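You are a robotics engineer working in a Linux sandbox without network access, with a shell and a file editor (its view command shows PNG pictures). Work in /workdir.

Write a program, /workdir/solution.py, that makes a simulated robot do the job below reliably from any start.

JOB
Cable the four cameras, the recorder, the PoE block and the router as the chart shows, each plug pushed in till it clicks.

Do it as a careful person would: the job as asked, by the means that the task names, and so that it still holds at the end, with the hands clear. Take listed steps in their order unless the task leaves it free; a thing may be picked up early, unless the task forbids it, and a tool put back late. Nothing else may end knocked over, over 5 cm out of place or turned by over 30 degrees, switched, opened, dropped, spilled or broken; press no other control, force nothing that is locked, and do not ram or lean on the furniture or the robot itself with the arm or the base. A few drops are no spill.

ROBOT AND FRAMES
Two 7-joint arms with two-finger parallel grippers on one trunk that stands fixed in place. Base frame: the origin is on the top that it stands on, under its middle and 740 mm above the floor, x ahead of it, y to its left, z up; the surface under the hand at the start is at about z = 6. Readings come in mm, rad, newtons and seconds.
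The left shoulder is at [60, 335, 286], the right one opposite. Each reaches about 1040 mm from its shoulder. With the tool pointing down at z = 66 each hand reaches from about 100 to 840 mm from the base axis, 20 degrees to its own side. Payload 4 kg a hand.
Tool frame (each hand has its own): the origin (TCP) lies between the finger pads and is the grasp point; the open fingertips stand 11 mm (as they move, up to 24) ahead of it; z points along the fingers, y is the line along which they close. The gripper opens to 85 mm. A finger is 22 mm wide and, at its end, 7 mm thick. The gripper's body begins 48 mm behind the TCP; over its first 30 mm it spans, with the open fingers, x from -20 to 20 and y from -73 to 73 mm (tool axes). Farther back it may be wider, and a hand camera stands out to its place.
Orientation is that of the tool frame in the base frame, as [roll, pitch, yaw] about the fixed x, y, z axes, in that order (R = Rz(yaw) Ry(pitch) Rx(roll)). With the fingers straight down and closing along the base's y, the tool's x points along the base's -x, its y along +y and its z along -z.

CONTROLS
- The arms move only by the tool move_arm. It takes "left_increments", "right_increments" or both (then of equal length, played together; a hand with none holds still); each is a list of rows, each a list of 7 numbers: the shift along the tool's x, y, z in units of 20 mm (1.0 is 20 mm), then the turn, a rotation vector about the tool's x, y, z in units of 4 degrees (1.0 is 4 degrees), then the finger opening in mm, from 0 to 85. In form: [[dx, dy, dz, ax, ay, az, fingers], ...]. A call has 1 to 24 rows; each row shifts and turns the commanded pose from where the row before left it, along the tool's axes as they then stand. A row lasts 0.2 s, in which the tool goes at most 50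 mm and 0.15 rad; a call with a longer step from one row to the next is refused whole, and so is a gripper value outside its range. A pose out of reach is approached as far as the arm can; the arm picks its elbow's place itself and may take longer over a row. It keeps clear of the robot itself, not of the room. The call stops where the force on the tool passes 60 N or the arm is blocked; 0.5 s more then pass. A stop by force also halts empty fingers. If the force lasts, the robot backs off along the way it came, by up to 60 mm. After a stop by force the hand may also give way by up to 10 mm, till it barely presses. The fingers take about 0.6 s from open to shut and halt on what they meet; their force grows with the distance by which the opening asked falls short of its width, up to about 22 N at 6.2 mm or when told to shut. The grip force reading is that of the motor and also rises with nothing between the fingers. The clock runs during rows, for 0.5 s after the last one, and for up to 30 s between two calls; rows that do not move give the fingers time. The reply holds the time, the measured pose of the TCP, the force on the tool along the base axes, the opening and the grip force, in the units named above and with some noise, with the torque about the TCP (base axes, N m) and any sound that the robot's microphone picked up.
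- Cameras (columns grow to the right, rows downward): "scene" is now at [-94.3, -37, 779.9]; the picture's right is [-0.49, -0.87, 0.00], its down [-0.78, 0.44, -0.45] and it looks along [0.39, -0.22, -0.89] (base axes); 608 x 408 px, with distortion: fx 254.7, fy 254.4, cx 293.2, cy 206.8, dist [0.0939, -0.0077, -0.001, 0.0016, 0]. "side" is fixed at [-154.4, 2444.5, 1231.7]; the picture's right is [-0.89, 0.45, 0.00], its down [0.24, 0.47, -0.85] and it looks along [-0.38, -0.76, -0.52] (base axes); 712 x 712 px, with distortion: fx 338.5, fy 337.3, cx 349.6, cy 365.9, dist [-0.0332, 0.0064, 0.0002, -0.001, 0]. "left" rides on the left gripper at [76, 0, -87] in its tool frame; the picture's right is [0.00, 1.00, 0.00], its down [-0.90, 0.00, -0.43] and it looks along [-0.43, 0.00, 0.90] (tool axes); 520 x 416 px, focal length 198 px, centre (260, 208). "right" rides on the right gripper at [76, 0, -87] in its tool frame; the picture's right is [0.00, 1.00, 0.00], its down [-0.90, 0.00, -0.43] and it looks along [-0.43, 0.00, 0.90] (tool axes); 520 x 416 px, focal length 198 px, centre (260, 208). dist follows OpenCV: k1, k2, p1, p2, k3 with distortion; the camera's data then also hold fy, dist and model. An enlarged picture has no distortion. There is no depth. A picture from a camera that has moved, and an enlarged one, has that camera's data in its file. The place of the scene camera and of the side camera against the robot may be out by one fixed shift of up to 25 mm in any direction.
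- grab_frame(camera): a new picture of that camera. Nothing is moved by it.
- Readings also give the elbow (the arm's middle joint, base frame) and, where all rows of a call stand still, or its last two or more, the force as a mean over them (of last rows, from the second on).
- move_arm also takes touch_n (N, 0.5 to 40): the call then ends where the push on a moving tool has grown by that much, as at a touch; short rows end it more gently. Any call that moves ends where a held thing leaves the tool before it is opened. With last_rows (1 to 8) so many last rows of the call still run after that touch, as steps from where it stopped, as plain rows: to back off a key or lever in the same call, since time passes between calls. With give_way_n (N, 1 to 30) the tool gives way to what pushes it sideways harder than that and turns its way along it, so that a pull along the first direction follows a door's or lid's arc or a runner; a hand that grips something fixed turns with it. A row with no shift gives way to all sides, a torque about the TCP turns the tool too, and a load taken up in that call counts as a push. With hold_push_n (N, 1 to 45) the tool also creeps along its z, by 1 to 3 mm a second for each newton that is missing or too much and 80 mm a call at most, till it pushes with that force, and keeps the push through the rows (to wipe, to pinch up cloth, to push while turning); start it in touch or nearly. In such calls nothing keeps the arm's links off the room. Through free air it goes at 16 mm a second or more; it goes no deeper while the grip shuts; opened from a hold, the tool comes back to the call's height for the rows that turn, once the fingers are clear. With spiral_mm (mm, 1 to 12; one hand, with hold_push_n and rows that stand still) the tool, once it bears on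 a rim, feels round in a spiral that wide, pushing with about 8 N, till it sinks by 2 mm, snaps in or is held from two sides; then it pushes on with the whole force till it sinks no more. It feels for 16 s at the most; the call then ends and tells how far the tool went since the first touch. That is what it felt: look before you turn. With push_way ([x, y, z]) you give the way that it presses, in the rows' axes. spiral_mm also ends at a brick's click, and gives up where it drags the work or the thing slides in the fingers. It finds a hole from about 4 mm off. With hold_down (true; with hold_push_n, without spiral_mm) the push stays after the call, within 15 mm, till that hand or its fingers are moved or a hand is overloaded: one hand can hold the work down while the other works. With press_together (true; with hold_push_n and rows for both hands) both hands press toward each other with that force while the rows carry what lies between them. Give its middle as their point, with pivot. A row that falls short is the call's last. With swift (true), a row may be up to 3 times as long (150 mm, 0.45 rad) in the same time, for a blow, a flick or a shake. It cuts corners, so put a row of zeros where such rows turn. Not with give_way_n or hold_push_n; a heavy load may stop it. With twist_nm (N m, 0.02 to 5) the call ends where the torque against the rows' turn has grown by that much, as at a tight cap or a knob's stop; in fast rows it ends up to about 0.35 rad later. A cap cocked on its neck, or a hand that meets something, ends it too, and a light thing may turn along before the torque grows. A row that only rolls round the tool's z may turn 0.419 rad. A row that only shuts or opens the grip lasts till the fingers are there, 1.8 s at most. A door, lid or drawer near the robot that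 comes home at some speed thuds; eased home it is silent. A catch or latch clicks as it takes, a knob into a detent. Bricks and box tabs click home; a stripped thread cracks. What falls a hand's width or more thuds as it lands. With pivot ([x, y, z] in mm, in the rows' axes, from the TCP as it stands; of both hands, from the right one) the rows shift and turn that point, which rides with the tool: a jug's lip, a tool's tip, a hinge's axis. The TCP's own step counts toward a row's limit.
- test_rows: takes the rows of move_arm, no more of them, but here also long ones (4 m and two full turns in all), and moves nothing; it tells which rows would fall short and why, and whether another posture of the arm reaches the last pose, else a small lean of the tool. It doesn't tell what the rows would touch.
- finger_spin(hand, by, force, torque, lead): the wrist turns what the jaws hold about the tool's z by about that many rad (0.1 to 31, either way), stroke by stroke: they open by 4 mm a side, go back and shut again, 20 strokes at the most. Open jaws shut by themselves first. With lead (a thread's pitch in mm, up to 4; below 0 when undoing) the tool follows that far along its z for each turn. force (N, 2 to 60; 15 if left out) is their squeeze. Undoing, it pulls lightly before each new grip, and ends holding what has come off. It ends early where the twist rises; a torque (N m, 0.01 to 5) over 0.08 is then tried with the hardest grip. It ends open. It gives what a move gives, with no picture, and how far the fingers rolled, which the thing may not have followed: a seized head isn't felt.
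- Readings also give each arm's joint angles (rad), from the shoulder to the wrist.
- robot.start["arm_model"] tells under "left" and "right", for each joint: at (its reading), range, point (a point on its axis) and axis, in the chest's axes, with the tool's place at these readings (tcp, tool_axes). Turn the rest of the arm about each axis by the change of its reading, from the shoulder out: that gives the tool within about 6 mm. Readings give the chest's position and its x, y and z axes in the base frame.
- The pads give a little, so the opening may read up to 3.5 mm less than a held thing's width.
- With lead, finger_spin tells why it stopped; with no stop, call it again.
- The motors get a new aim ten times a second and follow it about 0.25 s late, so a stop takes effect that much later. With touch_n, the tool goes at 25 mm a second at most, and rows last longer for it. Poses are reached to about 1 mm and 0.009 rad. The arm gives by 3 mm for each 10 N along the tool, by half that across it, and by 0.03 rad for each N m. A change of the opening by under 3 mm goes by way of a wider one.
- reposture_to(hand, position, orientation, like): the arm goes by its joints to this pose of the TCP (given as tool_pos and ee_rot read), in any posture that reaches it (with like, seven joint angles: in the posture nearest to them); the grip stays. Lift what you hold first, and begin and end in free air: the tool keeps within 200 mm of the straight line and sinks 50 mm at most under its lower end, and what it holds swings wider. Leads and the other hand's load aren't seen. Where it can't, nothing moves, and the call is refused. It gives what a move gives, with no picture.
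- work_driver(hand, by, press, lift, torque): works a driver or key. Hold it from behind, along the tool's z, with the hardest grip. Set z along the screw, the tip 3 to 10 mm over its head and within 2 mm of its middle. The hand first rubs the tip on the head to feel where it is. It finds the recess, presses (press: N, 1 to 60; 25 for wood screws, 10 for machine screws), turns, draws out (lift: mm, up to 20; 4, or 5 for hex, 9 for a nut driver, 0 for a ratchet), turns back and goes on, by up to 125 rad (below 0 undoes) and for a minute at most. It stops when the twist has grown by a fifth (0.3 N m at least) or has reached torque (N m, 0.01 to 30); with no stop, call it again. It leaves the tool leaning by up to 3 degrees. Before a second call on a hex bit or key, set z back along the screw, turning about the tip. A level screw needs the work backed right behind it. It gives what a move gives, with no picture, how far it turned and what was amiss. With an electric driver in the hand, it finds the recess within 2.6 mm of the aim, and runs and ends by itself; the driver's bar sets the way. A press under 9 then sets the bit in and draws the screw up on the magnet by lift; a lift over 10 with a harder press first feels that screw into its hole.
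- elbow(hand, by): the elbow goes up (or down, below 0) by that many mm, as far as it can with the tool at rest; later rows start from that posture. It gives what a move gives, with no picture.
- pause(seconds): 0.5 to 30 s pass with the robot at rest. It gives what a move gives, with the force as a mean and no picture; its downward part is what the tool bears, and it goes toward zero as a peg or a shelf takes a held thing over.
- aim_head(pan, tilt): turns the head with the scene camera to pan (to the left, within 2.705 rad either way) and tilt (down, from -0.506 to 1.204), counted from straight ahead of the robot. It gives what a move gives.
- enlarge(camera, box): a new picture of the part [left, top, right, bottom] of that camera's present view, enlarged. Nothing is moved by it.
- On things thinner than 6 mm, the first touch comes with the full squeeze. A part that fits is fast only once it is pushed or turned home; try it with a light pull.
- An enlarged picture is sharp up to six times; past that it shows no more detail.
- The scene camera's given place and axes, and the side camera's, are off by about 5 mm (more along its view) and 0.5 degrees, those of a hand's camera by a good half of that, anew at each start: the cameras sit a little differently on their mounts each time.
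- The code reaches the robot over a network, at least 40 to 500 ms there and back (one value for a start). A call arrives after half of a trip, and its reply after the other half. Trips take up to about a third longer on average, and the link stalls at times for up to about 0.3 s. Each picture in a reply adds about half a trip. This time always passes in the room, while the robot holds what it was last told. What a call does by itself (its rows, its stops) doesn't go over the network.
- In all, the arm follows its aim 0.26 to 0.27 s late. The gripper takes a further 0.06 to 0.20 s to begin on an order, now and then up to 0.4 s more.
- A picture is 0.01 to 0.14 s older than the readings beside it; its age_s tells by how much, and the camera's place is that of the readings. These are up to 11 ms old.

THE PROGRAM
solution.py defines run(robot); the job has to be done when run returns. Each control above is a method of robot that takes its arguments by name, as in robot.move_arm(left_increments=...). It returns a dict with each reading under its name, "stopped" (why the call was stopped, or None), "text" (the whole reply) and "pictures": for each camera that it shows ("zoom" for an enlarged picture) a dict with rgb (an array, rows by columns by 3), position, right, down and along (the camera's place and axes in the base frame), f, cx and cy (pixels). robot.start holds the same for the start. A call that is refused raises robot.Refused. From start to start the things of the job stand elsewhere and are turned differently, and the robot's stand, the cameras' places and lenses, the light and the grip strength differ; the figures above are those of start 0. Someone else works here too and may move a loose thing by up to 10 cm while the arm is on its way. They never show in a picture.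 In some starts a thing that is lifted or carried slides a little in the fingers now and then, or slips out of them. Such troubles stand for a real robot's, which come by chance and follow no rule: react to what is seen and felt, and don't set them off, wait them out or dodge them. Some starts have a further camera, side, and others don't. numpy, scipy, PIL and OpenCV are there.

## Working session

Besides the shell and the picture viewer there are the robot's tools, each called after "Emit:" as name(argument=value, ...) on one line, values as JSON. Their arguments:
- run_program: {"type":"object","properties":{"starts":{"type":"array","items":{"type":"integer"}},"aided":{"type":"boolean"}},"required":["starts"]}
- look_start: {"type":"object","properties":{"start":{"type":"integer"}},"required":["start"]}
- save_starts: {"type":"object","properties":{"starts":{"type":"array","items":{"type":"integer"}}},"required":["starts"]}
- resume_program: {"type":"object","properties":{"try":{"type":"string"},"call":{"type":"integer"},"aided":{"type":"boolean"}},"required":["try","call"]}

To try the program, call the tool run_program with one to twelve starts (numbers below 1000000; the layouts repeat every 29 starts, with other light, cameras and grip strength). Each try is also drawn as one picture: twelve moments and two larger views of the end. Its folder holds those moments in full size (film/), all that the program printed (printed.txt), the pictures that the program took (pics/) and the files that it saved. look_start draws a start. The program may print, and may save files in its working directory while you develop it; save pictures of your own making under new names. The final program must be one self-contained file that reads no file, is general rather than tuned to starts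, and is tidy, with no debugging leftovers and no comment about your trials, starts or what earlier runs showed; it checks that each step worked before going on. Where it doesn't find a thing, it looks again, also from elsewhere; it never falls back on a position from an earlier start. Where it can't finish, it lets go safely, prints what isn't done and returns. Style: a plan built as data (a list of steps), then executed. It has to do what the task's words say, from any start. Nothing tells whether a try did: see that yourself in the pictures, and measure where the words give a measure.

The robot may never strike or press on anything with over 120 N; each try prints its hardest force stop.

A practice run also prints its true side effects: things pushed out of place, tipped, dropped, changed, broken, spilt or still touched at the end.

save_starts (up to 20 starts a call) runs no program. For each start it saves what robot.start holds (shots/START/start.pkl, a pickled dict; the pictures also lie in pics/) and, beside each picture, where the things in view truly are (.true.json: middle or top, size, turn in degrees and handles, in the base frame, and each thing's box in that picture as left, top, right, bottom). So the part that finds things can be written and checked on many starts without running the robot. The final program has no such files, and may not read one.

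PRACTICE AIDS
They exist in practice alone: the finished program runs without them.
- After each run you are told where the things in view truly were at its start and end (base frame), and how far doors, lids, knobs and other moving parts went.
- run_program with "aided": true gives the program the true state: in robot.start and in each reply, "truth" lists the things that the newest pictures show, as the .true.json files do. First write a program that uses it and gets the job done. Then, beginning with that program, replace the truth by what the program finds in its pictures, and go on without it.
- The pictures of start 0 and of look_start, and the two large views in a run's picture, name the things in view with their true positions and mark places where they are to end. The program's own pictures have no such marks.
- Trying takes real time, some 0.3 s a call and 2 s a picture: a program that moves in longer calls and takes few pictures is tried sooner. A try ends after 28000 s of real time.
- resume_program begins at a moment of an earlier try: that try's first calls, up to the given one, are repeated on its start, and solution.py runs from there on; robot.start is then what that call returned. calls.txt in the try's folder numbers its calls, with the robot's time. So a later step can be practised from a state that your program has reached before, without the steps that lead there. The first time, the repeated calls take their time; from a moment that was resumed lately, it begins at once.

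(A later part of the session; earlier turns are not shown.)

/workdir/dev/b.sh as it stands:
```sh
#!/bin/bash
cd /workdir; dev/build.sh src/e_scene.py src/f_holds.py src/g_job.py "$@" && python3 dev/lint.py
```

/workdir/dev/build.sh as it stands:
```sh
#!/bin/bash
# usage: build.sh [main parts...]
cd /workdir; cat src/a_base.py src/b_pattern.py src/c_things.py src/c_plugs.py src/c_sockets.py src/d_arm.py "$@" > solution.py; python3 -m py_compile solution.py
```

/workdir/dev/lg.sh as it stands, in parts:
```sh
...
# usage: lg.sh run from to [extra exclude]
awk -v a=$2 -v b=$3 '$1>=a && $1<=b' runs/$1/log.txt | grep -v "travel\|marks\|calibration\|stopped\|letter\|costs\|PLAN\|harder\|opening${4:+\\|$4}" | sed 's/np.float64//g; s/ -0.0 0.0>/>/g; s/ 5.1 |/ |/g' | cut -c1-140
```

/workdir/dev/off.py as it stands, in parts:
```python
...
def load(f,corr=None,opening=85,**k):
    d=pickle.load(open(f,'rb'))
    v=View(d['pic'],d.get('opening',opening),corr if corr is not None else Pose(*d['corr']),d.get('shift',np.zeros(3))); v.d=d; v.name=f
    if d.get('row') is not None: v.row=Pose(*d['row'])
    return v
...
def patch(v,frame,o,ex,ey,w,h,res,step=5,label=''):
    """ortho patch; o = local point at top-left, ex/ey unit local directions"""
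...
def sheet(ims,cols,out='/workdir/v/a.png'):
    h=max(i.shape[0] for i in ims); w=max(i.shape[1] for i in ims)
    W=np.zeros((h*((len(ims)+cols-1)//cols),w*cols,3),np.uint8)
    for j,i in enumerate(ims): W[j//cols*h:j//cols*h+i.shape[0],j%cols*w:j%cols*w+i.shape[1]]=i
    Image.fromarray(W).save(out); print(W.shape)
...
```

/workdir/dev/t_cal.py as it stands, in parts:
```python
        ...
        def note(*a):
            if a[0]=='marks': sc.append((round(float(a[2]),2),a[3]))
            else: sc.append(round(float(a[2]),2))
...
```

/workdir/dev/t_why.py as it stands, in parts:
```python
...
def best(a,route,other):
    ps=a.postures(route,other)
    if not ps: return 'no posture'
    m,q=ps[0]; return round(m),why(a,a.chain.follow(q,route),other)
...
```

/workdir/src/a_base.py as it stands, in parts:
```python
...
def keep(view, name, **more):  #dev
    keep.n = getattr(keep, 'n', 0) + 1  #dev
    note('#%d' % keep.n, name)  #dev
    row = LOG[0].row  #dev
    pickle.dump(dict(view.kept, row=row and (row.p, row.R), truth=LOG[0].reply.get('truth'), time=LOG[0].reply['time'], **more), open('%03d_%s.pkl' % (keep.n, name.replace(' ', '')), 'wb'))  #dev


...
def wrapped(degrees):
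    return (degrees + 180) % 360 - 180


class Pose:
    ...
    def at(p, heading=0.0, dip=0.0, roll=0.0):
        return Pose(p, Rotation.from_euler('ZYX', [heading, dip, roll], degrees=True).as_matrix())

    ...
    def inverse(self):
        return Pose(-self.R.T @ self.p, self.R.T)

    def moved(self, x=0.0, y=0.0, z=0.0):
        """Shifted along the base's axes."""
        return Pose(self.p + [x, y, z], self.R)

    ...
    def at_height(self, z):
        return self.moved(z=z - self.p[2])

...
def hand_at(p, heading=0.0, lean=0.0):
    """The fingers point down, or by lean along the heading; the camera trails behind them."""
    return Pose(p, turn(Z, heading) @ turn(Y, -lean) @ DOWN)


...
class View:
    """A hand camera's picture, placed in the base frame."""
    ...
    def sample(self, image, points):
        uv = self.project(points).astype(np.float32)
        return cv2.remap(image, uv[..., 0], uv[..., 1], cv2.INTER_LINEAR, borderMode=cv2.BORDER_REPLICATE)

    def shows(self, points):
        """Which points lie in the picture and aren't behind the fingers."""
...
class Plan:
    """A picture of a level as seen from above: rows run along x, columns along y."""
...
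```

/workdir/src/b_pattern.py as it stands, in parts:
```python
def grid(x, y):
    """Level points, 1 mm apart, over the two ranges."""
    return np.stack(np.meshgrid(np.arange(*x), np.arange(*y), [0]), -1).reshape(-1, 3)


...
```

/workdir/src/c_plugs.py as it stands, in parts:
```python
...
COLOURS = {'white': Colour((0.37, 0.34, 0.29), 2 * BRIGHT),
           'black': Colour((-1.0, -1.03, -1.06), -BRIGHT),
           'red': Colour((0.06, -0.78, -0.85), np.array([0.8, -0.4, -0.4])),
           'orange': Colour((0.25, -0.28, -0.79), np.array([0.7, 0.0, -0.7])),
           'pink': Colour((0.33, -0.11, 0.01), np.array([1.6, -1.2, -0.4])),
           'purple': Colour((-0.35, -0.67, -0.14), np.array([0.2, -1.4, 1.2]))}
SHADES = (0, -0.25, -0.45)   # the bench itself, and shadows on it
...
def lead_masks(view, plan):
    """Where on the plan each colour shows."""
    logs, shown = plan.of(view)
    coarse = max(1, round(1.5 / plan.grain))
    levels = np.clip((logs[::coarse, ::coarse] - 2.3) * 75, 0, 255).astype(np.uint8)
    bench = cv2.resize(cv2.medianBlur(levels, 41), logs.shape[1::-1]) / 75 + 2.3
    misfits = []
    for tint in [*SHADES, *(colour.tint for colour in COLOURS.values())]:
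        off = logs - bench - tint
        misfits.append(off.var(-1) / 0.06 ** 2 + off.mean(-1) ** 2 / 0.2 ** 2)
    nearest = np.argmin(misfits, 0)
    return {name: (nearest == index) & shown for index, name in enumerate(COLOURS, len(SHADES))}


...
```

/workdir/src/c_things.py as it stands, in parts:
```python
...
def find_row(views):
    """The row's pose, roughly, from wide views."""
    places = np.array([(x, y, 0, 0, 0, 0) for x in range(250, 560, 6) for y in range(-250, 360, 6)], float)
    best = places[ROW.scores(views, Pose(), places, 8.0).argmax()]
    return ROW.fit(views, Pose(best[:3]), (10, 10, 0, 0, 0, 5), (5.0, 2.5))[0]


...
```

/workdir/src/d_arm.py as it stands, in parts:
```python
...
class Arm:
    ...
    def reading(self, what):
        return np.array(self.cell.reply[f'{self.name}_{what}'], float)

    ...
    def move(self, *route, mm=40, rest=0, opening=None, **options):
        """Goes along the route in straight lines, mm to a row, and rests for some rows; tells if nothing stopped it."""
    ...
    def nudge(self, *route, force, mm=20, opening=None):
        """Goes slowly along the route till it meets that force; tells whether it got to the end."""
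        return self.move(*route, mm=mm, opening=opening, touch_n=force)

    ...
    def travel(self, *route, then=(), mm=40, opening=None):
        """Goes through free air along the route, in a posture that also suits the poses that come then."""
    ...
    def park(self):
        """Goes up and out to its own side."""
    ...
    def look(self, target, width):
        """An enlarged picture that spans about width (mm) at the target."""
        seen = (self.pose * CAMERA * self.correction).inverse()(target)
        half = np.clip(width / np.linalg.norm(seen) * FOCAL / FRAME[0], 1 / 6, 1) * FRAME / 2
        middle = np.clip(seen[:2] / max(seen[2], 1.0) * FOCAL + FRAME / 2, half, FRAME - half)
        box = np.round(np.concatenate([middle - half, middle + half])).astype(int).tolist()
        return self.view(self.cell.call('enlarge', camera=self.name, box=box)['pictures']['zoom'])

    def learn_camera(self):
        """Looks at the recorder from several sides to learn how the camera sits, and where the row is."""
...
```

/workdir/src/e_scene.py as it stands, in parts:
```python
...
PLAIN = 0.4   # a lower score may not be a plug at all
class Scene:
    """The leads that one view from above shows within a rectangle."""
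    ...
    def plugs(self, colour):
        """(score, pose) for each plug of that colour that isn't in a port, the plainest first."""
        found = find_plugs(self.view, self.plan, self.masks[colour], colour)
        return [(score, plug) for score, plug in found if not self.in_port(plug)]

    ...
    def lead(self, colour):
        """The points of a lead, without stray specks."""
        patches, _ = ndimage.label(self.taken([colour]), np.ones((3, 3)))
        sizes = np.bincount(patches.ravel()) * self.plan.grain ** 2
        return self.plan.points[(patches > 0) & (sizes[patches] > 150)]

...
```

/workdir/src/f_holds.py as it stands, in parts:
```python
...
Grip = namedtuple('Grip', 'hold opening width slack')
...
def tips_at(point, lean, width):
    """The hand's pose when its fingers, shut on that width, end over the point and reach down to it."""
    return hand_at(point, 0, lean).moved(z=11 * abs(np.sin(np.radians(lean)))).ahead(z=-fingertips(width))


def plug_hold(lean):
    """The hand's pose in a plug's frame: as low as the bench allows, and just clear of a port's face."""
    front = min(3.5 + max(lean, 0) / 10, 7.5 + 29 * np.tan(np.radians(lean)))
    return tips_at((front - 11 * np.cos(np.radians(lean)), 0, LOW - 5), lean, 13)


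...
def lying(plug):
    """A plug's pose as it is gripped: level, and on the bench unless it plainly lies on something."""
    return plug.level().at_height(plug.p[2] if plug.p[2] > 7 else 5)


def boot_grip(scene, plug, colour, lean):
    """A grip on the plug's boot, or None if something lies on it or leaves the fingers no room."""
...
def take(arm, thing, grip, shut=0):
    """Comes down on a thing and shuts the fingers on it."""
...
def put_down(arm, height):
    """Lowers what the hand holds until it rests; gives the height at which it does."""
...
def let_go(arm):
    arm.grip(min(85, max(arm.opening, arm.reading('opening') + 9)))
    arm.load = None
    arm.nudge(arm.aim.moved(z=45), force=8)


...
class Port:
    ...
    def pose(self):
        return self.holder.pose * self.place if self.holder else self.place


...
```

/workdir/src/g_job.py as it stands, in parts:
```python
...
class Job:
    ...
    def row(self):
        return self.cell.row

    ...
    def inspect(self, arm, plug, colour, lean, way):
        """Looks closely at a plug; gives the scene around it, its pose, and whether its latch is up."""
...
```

View /workdir/v/a.png

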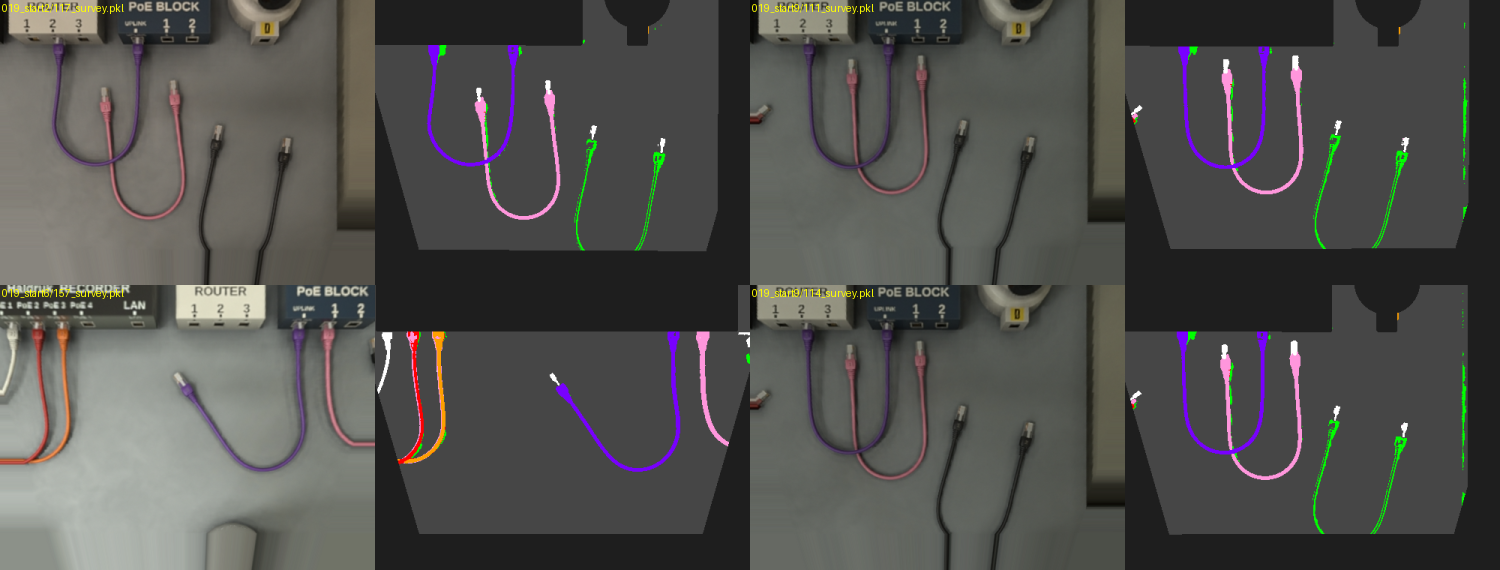

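```bash
cd /workdir; cat dev/t_det.py; cat dev/t_why.py; cat dev/lay.py; python3 - <<'E'
import pickle
d=pickle.load(open('/workdir/runs/019_start2/117_survey.pkl','rb'))
for t in d['truth']: print(str(t)[:230])
E
```

```text
exec(open('/workdir/dev/off.py').read())
import time
res=[]; t=time.time()
fs=sorted(glob.glob(sys.argv[1]))[::int(sys.argv[2])]
for f in fs:
    v=load(f); m=v.tool.p-(45,0,290); sc=Scene(v,v.row,m[:2]-(190,250),m[:2]+(190,250),1.0)
    for c in COLOURS:
        for i,(s,p) in enumerate(sc.plugs(c)):
            b=boot_pattern(c,2.0).scores([v],p,np.zeros((1,6)),1.1)[0]; l=with_latch(Pattern(),2.).scores([v],p,np.zeros((1,6)),1.1)[0]
            res.append((s,b,l,c,f,patch(v,p,(32,18,0),(0,-1,0),(-1,0,0),36,72,0.5,1000,label='')))
print(len(fs),len(res),time.time()-t); res.sort(key=lambda r:r[0]); print(np.histogram([r[0] for r in res],np.arange(.2,.9,.05))[0])
ims=[]
for r in [r for r in res if r[0]>float(sys.argv[3])][:72]:
    I=Image.fromarray(r[5]); d=ImageDraw.Draw(I); d.text((2,118),'%s %.2f'%(r[3][:3],r[0]),fill=(255,255,0)); d.text((2,130),'%.2f %.2f'%r[1:3],fill=(0,255,255)); ims.append(np.array(I))
sheet(ims,24)
exec(open('/workdir/dev/t_join.py').read().split("if __name__")[0])
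def best(a,route,other):
    ps=a.postures(route,other)
    if not ps: return 'no posture'
    m,q=ps[0]; return round(m),why(a,a.chain.follow(q,route),other)
def ends(a,route):
    return [None if q is None else round(a.chain.high[3]-q[3],2) for q in (a.chain.posture(p,0,False) for p in route)]
if __name__=='__main__':
  for k,plug,colour,port,anch in ((9,Pose.at((-146,-548,5),-13),'black','router 1',None),(9,Pose.at((-124,-459,5),-13),'black','recorder LAN',None),(6,Pose.at((-78,-221,5),36),'purple','router 2','PoE block uplink')):
    j=mk(k); R=j.cell.right; j.cell.left.park(); plug=j.row*plug
    if anch: j.seated.add(anch)
    print(k,plug, R.chain.low,R.chain.high,R.chain.lengths)
    for lean in (0,-10,-17,-25,-35):
        r=[*looks_at(plug,lean),lying(plug)*plug_hold(lean)]; w=[*r,*(p*plug_hold(lean) for p in j.whole_way(plug,colour,port))]
        print(' ',lean,ends(R,w),best(R,r,j.cell.left.body()),best(R,w,j.cell.left.body()))
import json,glob,numpy as np,cv2,pickle
COL=dict(white=(255,255,255),red=(230,0,0),orange=(255,150,0),black=(0,0,0),purple=(140,40,220),pink=(255,140,200))
def things(s):
    T={}
    for f in glob.glob(f'/workdir/shots/{s}/pics/*.true.json'):
        d=json.load(open(f))
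        for t in d['things']: T[t['name']]=t
    return T
if __name__=='__main__':
    T=things(0); print([ (k,T[k].get('centre')) for k in T if 'patch' not in k])
{'name': 'white patch lead', 'centre': [321.0, 155.0, 10.0], 'corners': [[306.0, 221.0, 7.0], [314.0, 81.0, 12.0], [384.0, 53.0, 16.0], [384.0, 257.0, 14.0]], 'top_z': 16.0}
{'name': 'first white patch plug', 'centre': [405.0, 257.0, 14.0], 'size': [13.0, 10.0, 45.0], 'yaw': -90.0, 'tilt': 90, 'foot_top_z': [9.0, 19.0]}
{'name': 'second white patch plug', 'centre': [405.0, 53.0, 16.0], 'size': [13.0, 10.0, 45.0], 'yaw': -90.0, 'tilt': 90, 'foot_top_z': [11.0, 21.0]}
{'name': 'red patch lead', 'centre': [309.0, 50.0, 10.0], 'corners': [[259.0, 84.0, 9.0], [264.0, 26.0, 11.0], [384.0, 21.0, 16.0], [376.0, 47.0, 5.0]], 'top_z': 16.0}
{'name': 'first red patch plug', 'centre': [394.0, 35.0, 5.0], 'size': [13.0, 10.0, 45.0], 'yaw': -125.0, 'tilt': 89, 'foot_top_z': [0.0, 10.0]}
{'name': 'second red patch plug', 'centre': [405.0, 21.0, 16.0], 'size': [13.0, 10.0, 45.0], 'yaw': -90.0, 'tilt': 90, 'foot_top_z': [11.0, 21.0]}
{'name': 'orange patch lead', 'centre': [294.0, 38.0, 7.0], 'corners': [[243.0, 60.0, 3.0], [263.0, -7.0, 6.0], [384.0, -11.0, 16.0], [346.0, 116.0, 6.0]], 'top_z': 16.0}
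{'name': 'first orange patch plug', 'centre': [367.0, 121.0, 5.0], 'size': [13.0, 10.0, 45.0], 'yaw': -78.0, 'tilt': 90, 'foot_top_z': [0.0, 11.0]}
{'name': 'second orange patch plug', 'centre': [405.0, -11.0, 16.0], 'size': [13.0, 10.0, 45.0], 'yaw': -90.0, 'tilt': 90, 'foot_top_z': [11.0, 21.0]}
{'name': 'black patch lead', 'centre': [181.0, -443.0, 3.0], 'corners': [[131.0, -469.0, 3.0], [246.0, -502.0, 5.0], [263.0, -411.0, 5.0], [143.0, -401.0, 3.0]], 'top_z': 5.0}
{'name': 'first black patch plug', 'centre': [284.0, -415.0, 5.0], 'size': [13.0, 10.0, 45.0], 'yaw': -101.0, 'tilt': 90, 'foot_top_z': [0.0, 10.0]}
{'name': 'second black patch plug', 'centre': [267.0, -506.0, 5.0], 'size': [13.0, 10.0, 45.0], 'yaw': -100.0, 'tilt': 90, 'foot_top_z': [0.0, 10.0]}
{'name': 'purple patch lead', 'centre': [310.0, -257.0, 12.0], 'corners': [[267.0, -290.0, 8.0], [384.0, -313.0, 16.0], [384.0, -211.0, 16.0], [267.0, -220.0, 9.0]], 'top_z': 16.0}
{'name': 'first purple patch plug', 'centre': [405.0, -211.0, 16.0], 'size': [13.0, 10.0, 45.0], 'yaw': -90.0, 'tilt': 90, 'foot_top_z': [11.0, 21.0]}
{'name': 'second purple patch plug', 'centre': [405.0, -313.0, 16.0], 'size': [13.0, 10.0, 45.0], 'yaw': -90.0, 'tilt': 90, 'foot_top_z': [11.0, 21.0]}
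{'name': 'pink patch lead', 'centre': [242.0, -324.0, 3.0], 'corners': [[195.0, -295.0, 3.0], [202.0, -363.0, 3.0], [322.0, -362.0, 5.0], [312.0, -270.0, 5.0]], 'top_z': 5.0}
```

```bash
cd /workdir; cat > dev/t_ev.py <<'E'
exec(open('/workdir/dev/off.py').read())
import time
from multiprocessing import Pool
def one(f):
    v=load(f); T=v.d['truth']
    if not T: return []
    if 'survey' in f: m=v.tool.p-(45,0,290); sc=Scene(v,v.row,m[:2]-(190,250),m[:2]+(190,250),1.0); cols=COLOURS
    else: m=Pose(*v.d['guess'])([-20,0,0]); sc=Scene(v,v.row,m[:2]-85,m[:2]+85,0.5); cols=[f.split('_')[-1][:-4]]
    out=[]
    for c in cols:
        det=sc.plugs(c); used=set()
        for t in T:
            if t['name'].endswith(c+' patch plug'):
                p=Pose.at(t['centre'],t['yaw']+90); r=v.row.inverse()(p.p)
                near=[i for i,(s,q) in enumerate(det) if np.linalg.norm((q.p-p.p)[:2])<10]
                used|=set(near)
                ext=p(grid((-45,25),(-8,9)))
                inside=(ext[:,:2]>sc.plan.low).all() and (ext[:,:2]<sc.plan.points[-1,-1,:2]).all() and v.shows(ext).all()
                if r[0]>-22 or not inside or t['centre'][2]>20: continue
                if near: s,q=det[near[0]]; out.append(('hit' if abs(wrapped(q.heading-p.heading))<25 else 'rev',s,c,f,p))
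                else: out.append(('miss',0,c,f,p))
        out+=[('false',s,c,f,q) for i,(s,q) in enumerate(det) if i not in used]
    return [(*o[:4],patch(v,o[4],(32,18,0),(0,-1,0),(-1,0,0),36,72,0.5,1000)) for o in out]
if __name__=='__main__':
    fs=sorted(glob.glob(sys.argv[1]))[::int(sys.argv[2])]; t=time.time()
    res=sum(Pool(2).map(one,fs),[])
    from collections import Counter
    print(len(fs),Counter((r[0],r[1]>PLAIN) for r in res),time.time()-t)
    bad=sorted([r for r in res if r[0]!='hit' and (r[0]!='false' or r[1]>.33) or r[0]=='hit' and r[1]<PLAIN],key=lambda r:(r[0],r[2]))
    ims=[]
    for r in bad[:88]:
        I=Image.fromarray(r[4]); d=ImageDraw.Draw(I); d.text((2,118),'%s %s%.2f'%(r[0][:4],r[2][:2],r[1]),fill=(255,255,0)); d.text((2,130),r[3].split('start')[1][:6],fill=(0,255,255)); ims.append(np.array(I))
    if ims: sheet(ims,22)
E
python3 - <<'E'
s=open('/workdir/src/c_plugs.py').read()
old="    return {name: (nearest == index) & shown for index, name in enumerate(COLOURS, len(SHADES))}\n"
new='''    masks = {name: (nearest == index) & shown for index, name in enumerate(COLOURS, len(SHADES))}
    gleams = ndimage.binary_closing(masks['black'], iterations=round(2 / plan.grain))
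    masks['black'] |= gleams & (nearest > 0) & (nearest < len(SHADES))
    return masks
'''
assert old in s
open('/workdir/src/c_plugs.py','w').write(s.replace(old,new))
E
export OMP_NUM_THREADS=1 OPENBLAS_NUM_THREADS=1; python3 dev/t_ev.py 'runs/019_*/*survey.pkl' 2
```

```text
169 Counter({('hit', np.True_): 338, ('false', np.True_): 92, ('rev', np.True_): 62, ('miss', False): 54, ('false', np.False_): 15}) 215.43024611473083
(576, 1584, 3)
```

View /workdir/v/a.png

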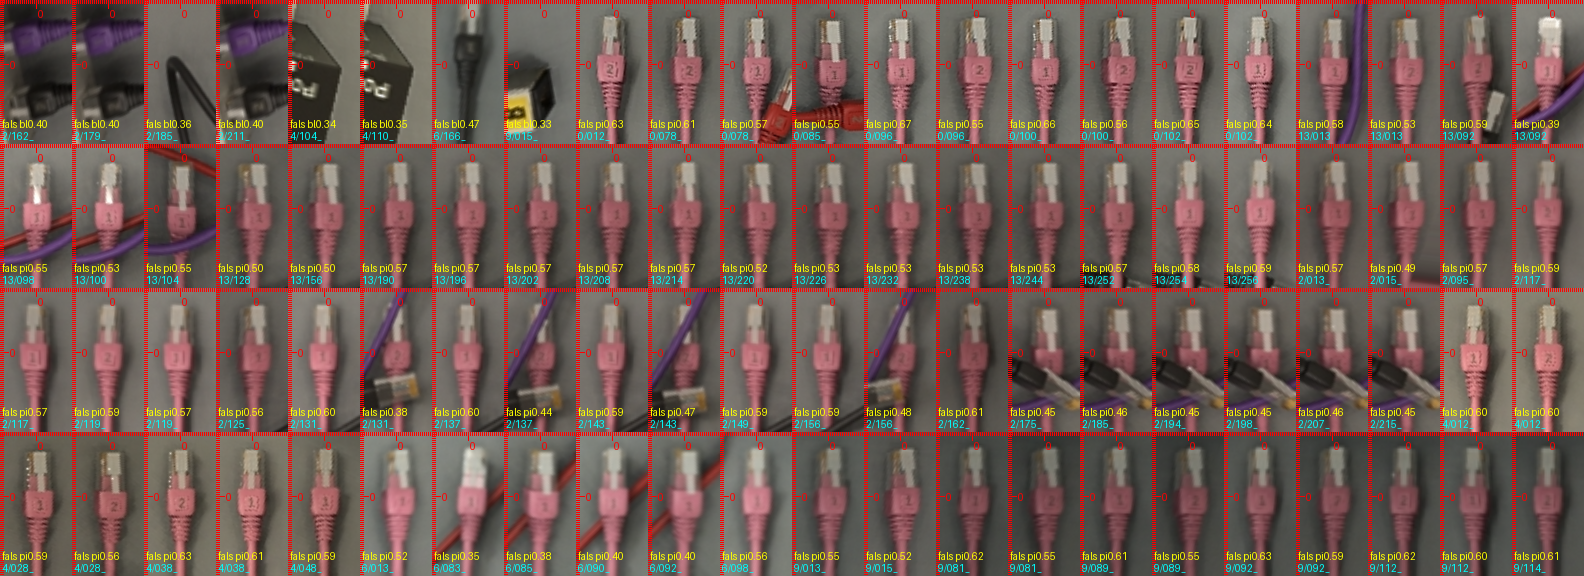

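```bash
cd /workdir; sed -i "s/abs(wrapped(q.heading-p.heading))<25/abs(wrapped(2*(q.heading-p.heading)))<50/; s/if i not in used\]/if i not in used and c!='pink']/" dev/t_ev.py; export OMP_NUM_THREADS=1 OPENBLAS_NUM_THREADS=1; python3 dev/t_ev.py 'runs/019_*/*survey.pkl' 2
```

```text
169 Counter({('hit', np.True_): 400, ('miss', False): 54, ('false', np.False_): 9, ('false', np.True_): 2}) 322.88923692703247
(432, 1584, 3)
```

View /workdir/v/a.png

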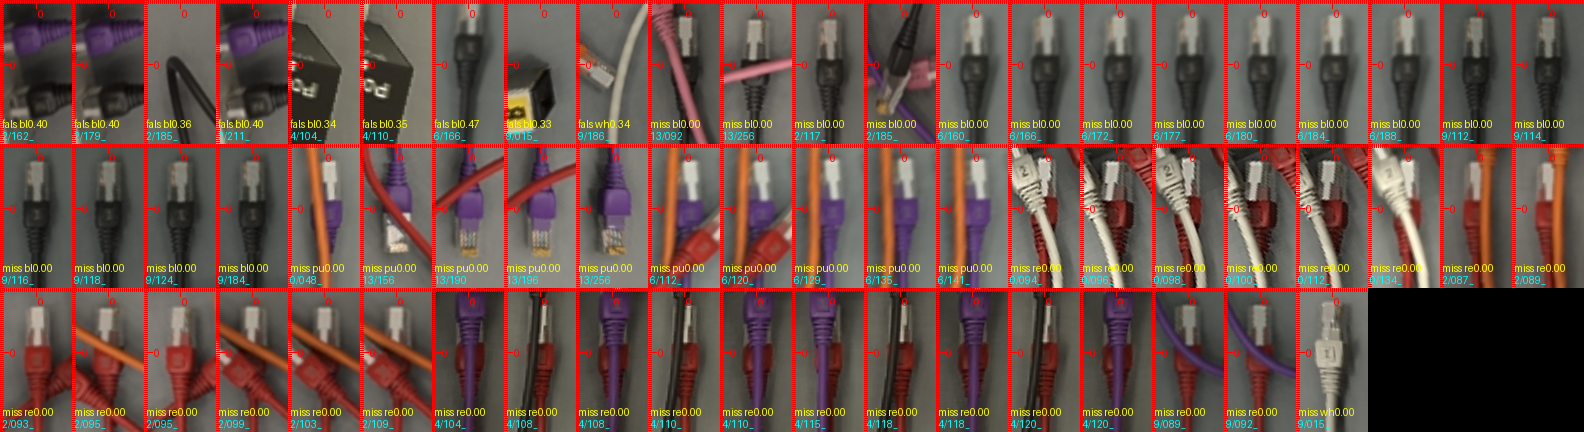

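```bash
cd /workdir; cat dev/t_lay.py; python3 dev/t_lay.py; ls -la v/
```

```text
exec(open('/workdir/dev/off.py').read())
sys.path.insert(0,'/workdir/dev'); from lay import things,COL
try: rows=pickle.load(open('/workdir/dev/rows.pkl','rb'))
except Exception:
    rows=[]
    for i in range(29):
        s=pickle.load(open(f'/workdir/shots/{i}/start.pkl','rb'))
        rows.append(find_row([View(s['pictures'][h],85) for h in('left','right')]).p)
    pickle.dump(rows,open('/workdir/dev/rows.pkl','wb'))
S=0.38
def px(p): return (int((340-p[1])*S),int((20-p[0])*S))
ims=[]
ends=dict(white=(204,0,135),red=(100,-32,165),orange=(60,-64,165),black=(-160,-232,175),purple=(-264,-366,170),pink=(-404,-530,165))
for s in range(29):
    T=things(s); r=np.round(rows[s]); im=np.full((int(400*S),int(990*S),3),150,np.uint8)
    for c,(l,rr,d) in ends.items():
        a=np.linspace(0,np.pi,40); P=np.column_stack([-d*np.sqrt(np.abs(np.sin(a))),rr+(l-rr)*np.cos(a/2)**2])
        cv2.polylines(im,[np.array([px(p) for p in P])],False,(120,120,120),1)
    for c in COL:
        pl=[T.get(f'{w} {c} patch plug') for w in('first','second')]
        if None in pl:
            t=T.get(f'{c} patch lead')
            if t: cv2.polylines(im,[np.array([px(np.array(p)-r) for p in t['corners']])],True,COL[c],1)
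            continue
        a,b=[np.array(p['centre'])-r for p in pl]; h=np.radians(pl[0]['yaw']+90); d=np.array([np.cos(h),np.sin(h),0])
        u=np.linspace(0,np.pi,12); m=(a+b)/2-d*128
        P=[a]+[m+(a-b)/2*np.cos(t)-d*46*np.sin(t) for t in u]+[b]
        cv2.polylines(im,[np.array([px(p) for p in P])],False,COL[c],1,cv2.LINE_AA)
        for p in (a,b): cv2.line(im,px(p-d*12),px(p+d*20),COL[c],4)
    for y in (335,-335): cv2.circle(im,px((60-r[0],y-r[1])),int(48*S),(60,60,60),1)
    cv2.circle(im,px((-r[0],-r[1])),int(45*S),(60,60,60),1)
    cv2.putText(im,f'{s} {r[0]:.0f},{r[1]:.0f}',(2,12),0,0.4,(255,255,0)); im[-1]=0; im[:,-1]=0; ims.append(im)
sheet(ims,4)
(1216, 1504, 3)
total 14540
drwxr-xr-x  2 agent agent    4096 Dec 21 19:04 .
drwxr-xr-x 10 agent agent    4096 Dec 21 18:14 ..
-rw-r--r--  1 agent agent  227952 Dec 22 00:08 a.png
-rw-r--r--  1 agent agent 1470452 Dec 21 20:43 b.png
-rw-r--r--  1 agent agent     437 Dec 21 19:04 c008.pkl
-rw-r--r--  1 agent agent 2419885 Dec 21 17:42 hands0.png
-rw-r--r--  1 agent agent 2384453 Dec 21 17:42 hands1.png
-rw-r--r--  1 agent agent 2801271 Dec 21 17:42 scenes0.png
-rw-r--r--  1 agent agent 2853017 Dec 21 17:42 scenes1.png
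-rw-r--r--  1 agent agent 2710587 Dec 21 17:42 scenes2.png
```

View /workdir/v/a.png

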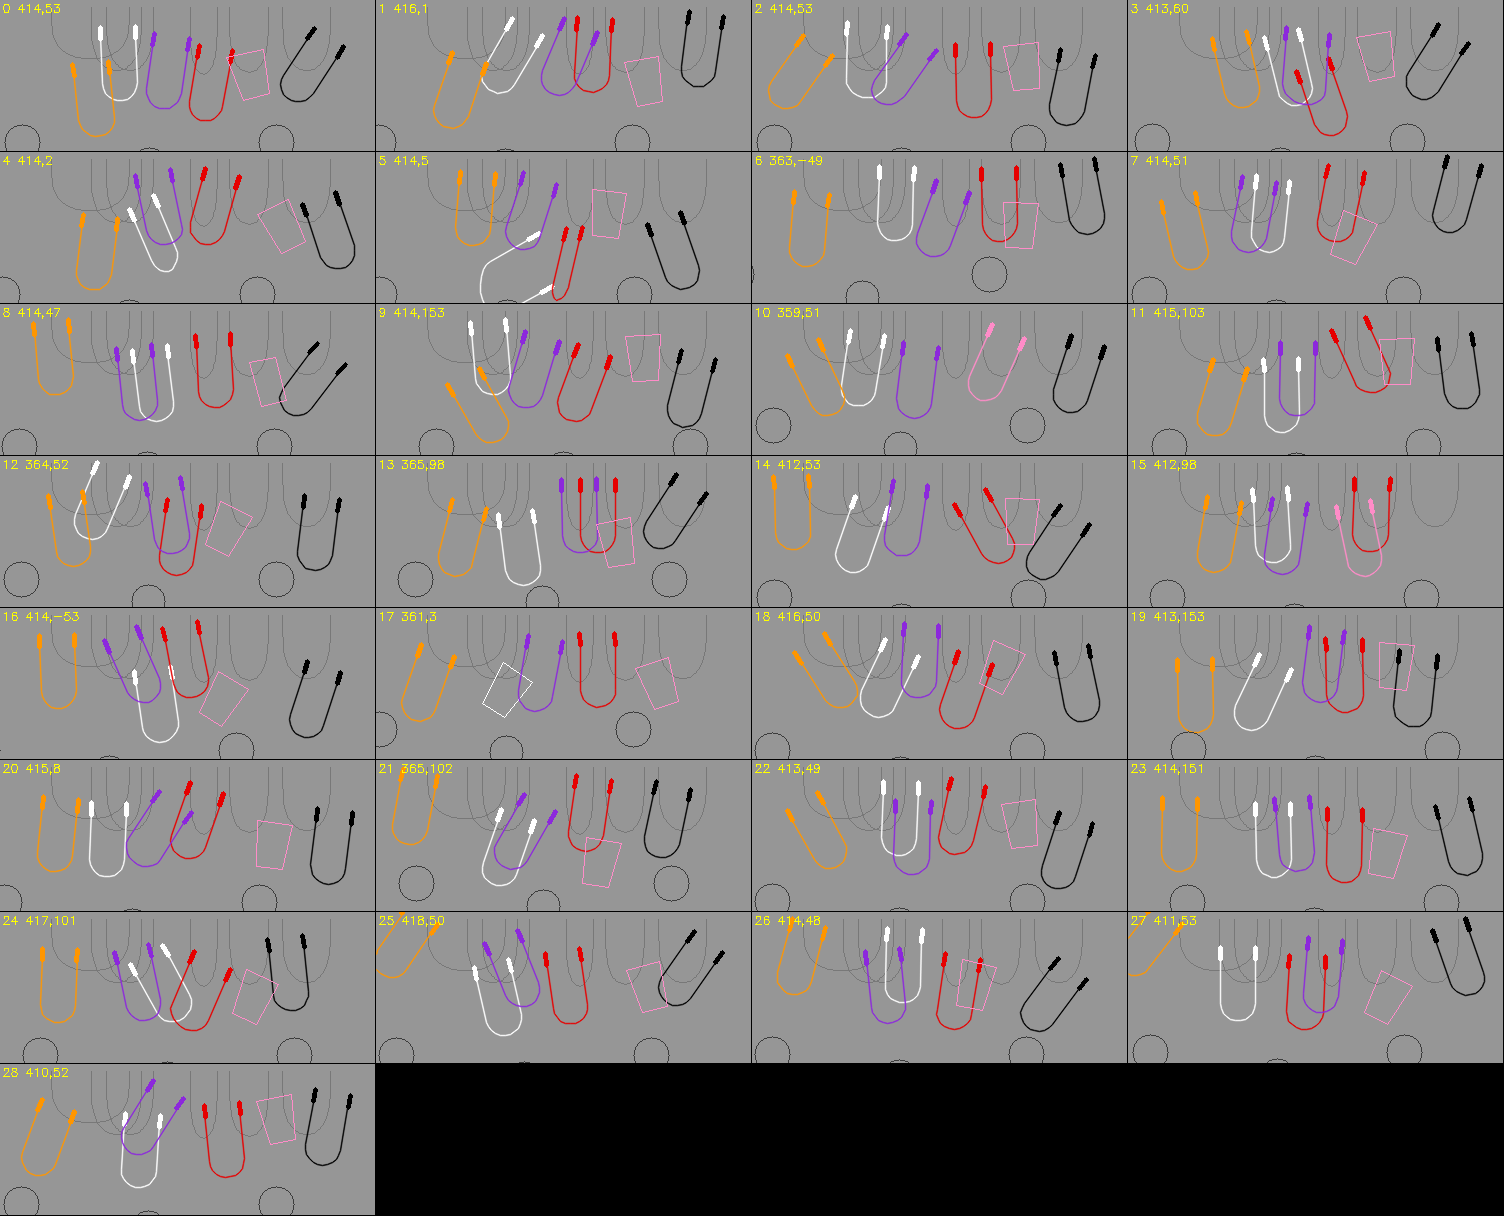

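```bash
cd /workdir; cat > dev/t_stack.py <<'E'
exec(open('/workdir/dev/off.py').read())
rows=pickle.load(open('/workdir/dev/rows.pkl','rb'))
ims=[]
for i in map(int,sys.argv[1:]):
    s=pickle.load(open(f'/workdir/shots/{i}/start.pkl','rb'))
    vs=[View(s['pictures'][h],85) for h in('left','right')]
    pl=Plan(rows[i][:2]+(-340,-400),rows[i][:2]+(0,180),4,1.15); out=np.zeros(pl.points.shape,np.uint8); best=np.full(pl.points.shape[:2],1e9)
    for v in vs:
        d=np.linalg.norm(pl.points-v.camera.p,axis=-1)+1e6*~v.shows(pl.points); k=(d<best)&(d<1e6); out[k]=v.sample(v.rgb,pl.points)[k]; best[k]=d[k]
    I=Image.fromarray(out[::-1,::-1]); ImageDraw.Draw(I).text((2,2),str(i),fill=(255,255,0)); ims.append(np.array(I))
sheet(ims,3)
E
python3 dev/t_stack.py 1 3 4 7 8 11 12 13 15 16 24 28; grep -h costs runs/019_*/log.txt | sed "s/np.float64//g; s/[(),']//g" | cut -c1-420
```

```text
(1184, 1515, 3)
  73.4 costs {red black: 0.8 red pink: 2.4 red white: 7.2 red orange: 100.0 red purple: 0.3 black red: 5.7 black pink: 2.5 black purple: 4.0 pink red: 4.0 pink black: 1.8 pink white: 2.4 white pink: 0.3 white orange: 1.6 orange white: 4.2 orange purple: 4.0 purple red: 4.0 purple black: 1.3 purple pink: 6.9} {red: -224.60748252713216 black: -512.7217385169401 pink: -299.4624740308091 white: 28.959646605169418 orange:
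  91.6 costs {red white: 4.2 red orange: 100.0 black red: 3.0 black purple: 7.0 black pink: 3.4 purple red: 2.3 purple pink: 4.0 pink black: 4.0 pink purple: 3.0 pink white: 2.7 white orange: 7.0 orange white: 4.3} {red: -249.06287951905747 black: -481.1264497070807 purple: -199.72713402024704 pink: -285.91527488594284 white: -34.773969339656055 orange: 94.45378834814748}
  68.6 costs {red pink: 0.7 red white: 7.0 red purple: 2.9 red orange: 100.0 black red: 1.9 black purple: 0.3 pink black: 1.3 pink white: 2.7 white purple: 1.9 white orange: 5.8 purple red: 4.0 purple black: 0.9 purple pink: 1.0 purple white: 2.3 orange black: 0.2 orange white: 4.3 orange purple: 4.0} {red: -242.04376126422784 black: -558.3459029845451 pink: -368.3882099903889 white: 37.063216204301256 purple: -93.07
  74.4 costs {red white: 4.2 red orange: 100.0 red purple: 4.0 black red: 1.0 pink black: 4.3 pink white: 2.8 white purple: 1.9 orange white: 6.7 orange purple: 1.0 purple red: 3.7 purple black: 1.2 purple pink: 3.0 purple white: 2.2} {red: -239.9231386042771 black: -509.20367443293503 pink: -371.7677130278439 white: -42.17172031435945 orange: 76.78434494702142 purple: -67.35578485631804}
  93.4 costs {red black: 1.2 red pink: 4.0 red white: 1.0 red orange: 100.0 black red: 0.8 black purple: 8.2 purple red: 7.0 purple black: 1.0 purple pink: 1.0 pink red: 0.2 pink white: 2.5 white orange: 4.0 orange white: 3.0} {red: -312.1449347259391 black: -566.8883734968435 purple: -183.14106801692927 pink: -370.5169434570277 white: -42.098670690172156 orange: 183.23813732689007}
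  69.5 costs {red black: 0.3 red white: 5.3 red purple: 4.0 red orange: 100.0 black red: 3.6 black pink: 0.2 black purple: 1.4 pink black: 2.2 pink white: 1.9 white orange: 2.1 purple red: 4.0 purple pink: 1.0 orange white: 4.2 orange purple: 4.0} {red: -226.72813399963619 black: -547.2634359201973 pink: -362.4479208503045 white: 42.43269252168122 purple: -90.78215925131505 orange: 98.09280127465888}
```

View /workdir/v/a.png

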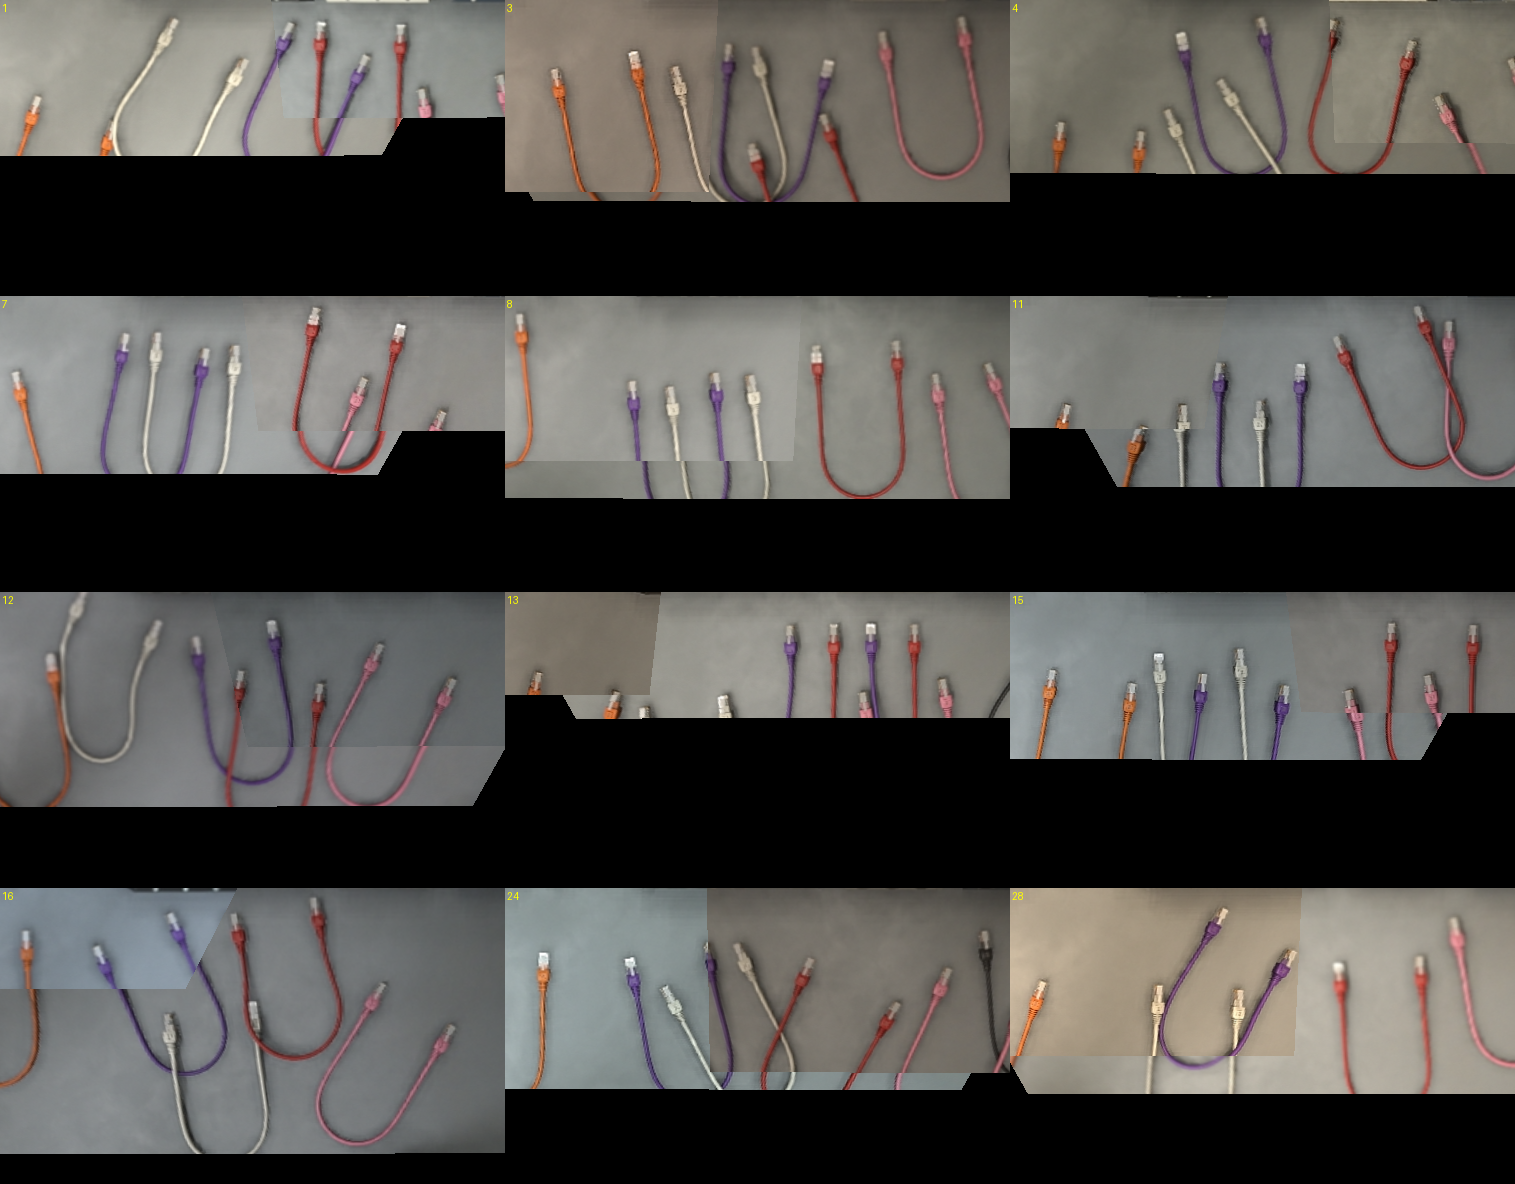

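```bash
cd /workdir
cat > src/z_exp.py <<'E'

def run(robot):
    job=Job(robot); c=job.cell; L,R=c.left,c.right
    c.row=find_row([a.look(a.pose([0,0,200]),2000) for a in (L,R)]); key=tuple(np.round(c.row.p[:2]/50).astype(int))
    kind={(8,1):'A',(8,3):'B',(7,2):'C',(7,0):'D'}[key]; note(kind)
    L.park(); R.learn_camera(); row=job.row
    def survey(y,n):
        m=row([-150,y,0]); R.travel(R.pose.at_height(max(R.pose.p[2],150)),hand_at(m+(45,0,290)),opening=85)
        v=R.look(m,600); keep(v,'survey'+n); return Scene(v,row,m[:2]-(190,250),m[:2]+(190,250),1.0)
    sc=survey(-220,'0'); plugs=sorted([p for _,p in sc.plugs('red')[:2]],key=lambda p:-p.p[1]); note(plugs)
    mid=np.mean([p.p for p in plugs],0)
    L.travel(hand_at(mid+(-60,300,250),-90,50)); L.parked=True
    def shot(n):
        R.move(rest=4); keep(L.look(mid+(-60,0,90),560),n); note(n,R.pose,R.reading('contact_force'),R.reading('opening'))
    def go(*poses):
        R.nudge(*(p*R.load.inverse() for p in poses),force=12)
    def boot(plug):
        s,p,up=job.inspect(R,plug,'red',0,[lying(plug)]); p=lying(p); take(R,p,boot_grip(s,p,'red',0) or Grip(plug_hold(0),23,13,4)); return p
    try:
        if kind=='A':
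            pts=sc.lead('red'); far=pts[np.argsort(-np.linalg.norm(pts-mid,axis=1))[:60]].mean(0); far[0]+=1.5
            b=Pose.at((*far[:2],2.5),90); g=Grip(tips_at((0,0,-1.7),0,5),22,5,3); note(b)
            R.travel((b*g.hold).at_height(150),(b*g.hold).moved(z=45),then=[b*g.hold,(b*g.hold).moved(x=200,z=200)]); take(R,b,g)
            for x,z in ((0,50),(30,110),(80,170),(120,230)): go(b.moved(x=x,z=z)); shot('z%d'%z)
            go(b.moved(x=120,z=160)); shot('back1'); go(b.moved(x=60,z=90)); shot('back2'); go(b.moved(z=10)); shot('back3'); put_down(R,3); let_go(R)
            sc=survey(-220,'1')
            R.travel((b*g.hold).at_height(150),(b*g.hold).moved(z=45),then=[b*g.hold,(b*g.hold).moved(x=200,z=200)]); take(R,b,g)
            go(b.moved(x=30,z=110),b.moved(x=120,z=200),b.moved(x=180,z=150)); shot('fw1'); go(b.moved(x=230,z=70)); shot('fw2'); go(b.moved(x=250,z=10)); shot('fw3'); put_down(R,3); let_go(R)
            survey(-220,'2')
        if kind=='B':
            p=boot(plugs[1]); q=p.at_height(45); go(q); shot('up')
            for r in (45,80,0,-60): go(q*Pose.at((0,0,0),0,0,r)); shot('roll%d'%r)
            go(q)
            for z in (150,250,330,400): go(p.at_height(z)); shot('z%d'%z)
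            for z in (300,200,100): go(p.at_height(z)); shot('d%d'%z)
            put_down(R,5); let_go(R); survey(-220,'1')
        if kind=='C':
            p=boot(plugs[1])
            for x,z in ((-20,100),(-50,200),(-70,300),(-70,380)): go(p.moved(x=x).at_height(z)); shot('z%d'%z)
            L.park(); L.travel(hand_at(mid+(-60,560,250),-90,50)); L.parked=True; mid=mid+(0,200,0)
            g=row*Pose((-60,-32,5))
            go(g.moved(x=-60,y=120).at_height(380)); shot('over'); go(g.moved(x=-50,y=100).at_height(250)); shot('d250'); go(g.moved(x=-20,y=40).at_height(130)); shot('d130'); go(g.at_height(30)); shot('d30')
            put_down(R,5); let_go(R); L.park(); survey(-220,'1'); survey(0,'2')
        if kind=='D':
            p=boot(plugs[0])
            for y,z in ((0,80),(-60,120),(-120,120),(-180,80),(-200,20)): go(p.moved(y=y).at_height(z)); shot('y%d'%-y)
            put_down(R,5); let_go(R); survey(-300,'1')
    except Trouble as t: note('TROUBLE',t)
E
dev/b.sh src/z_exp.py
```

```text
undefined set()
unused defs set()
unknown self/arm attrs set()
unused globals set()
```

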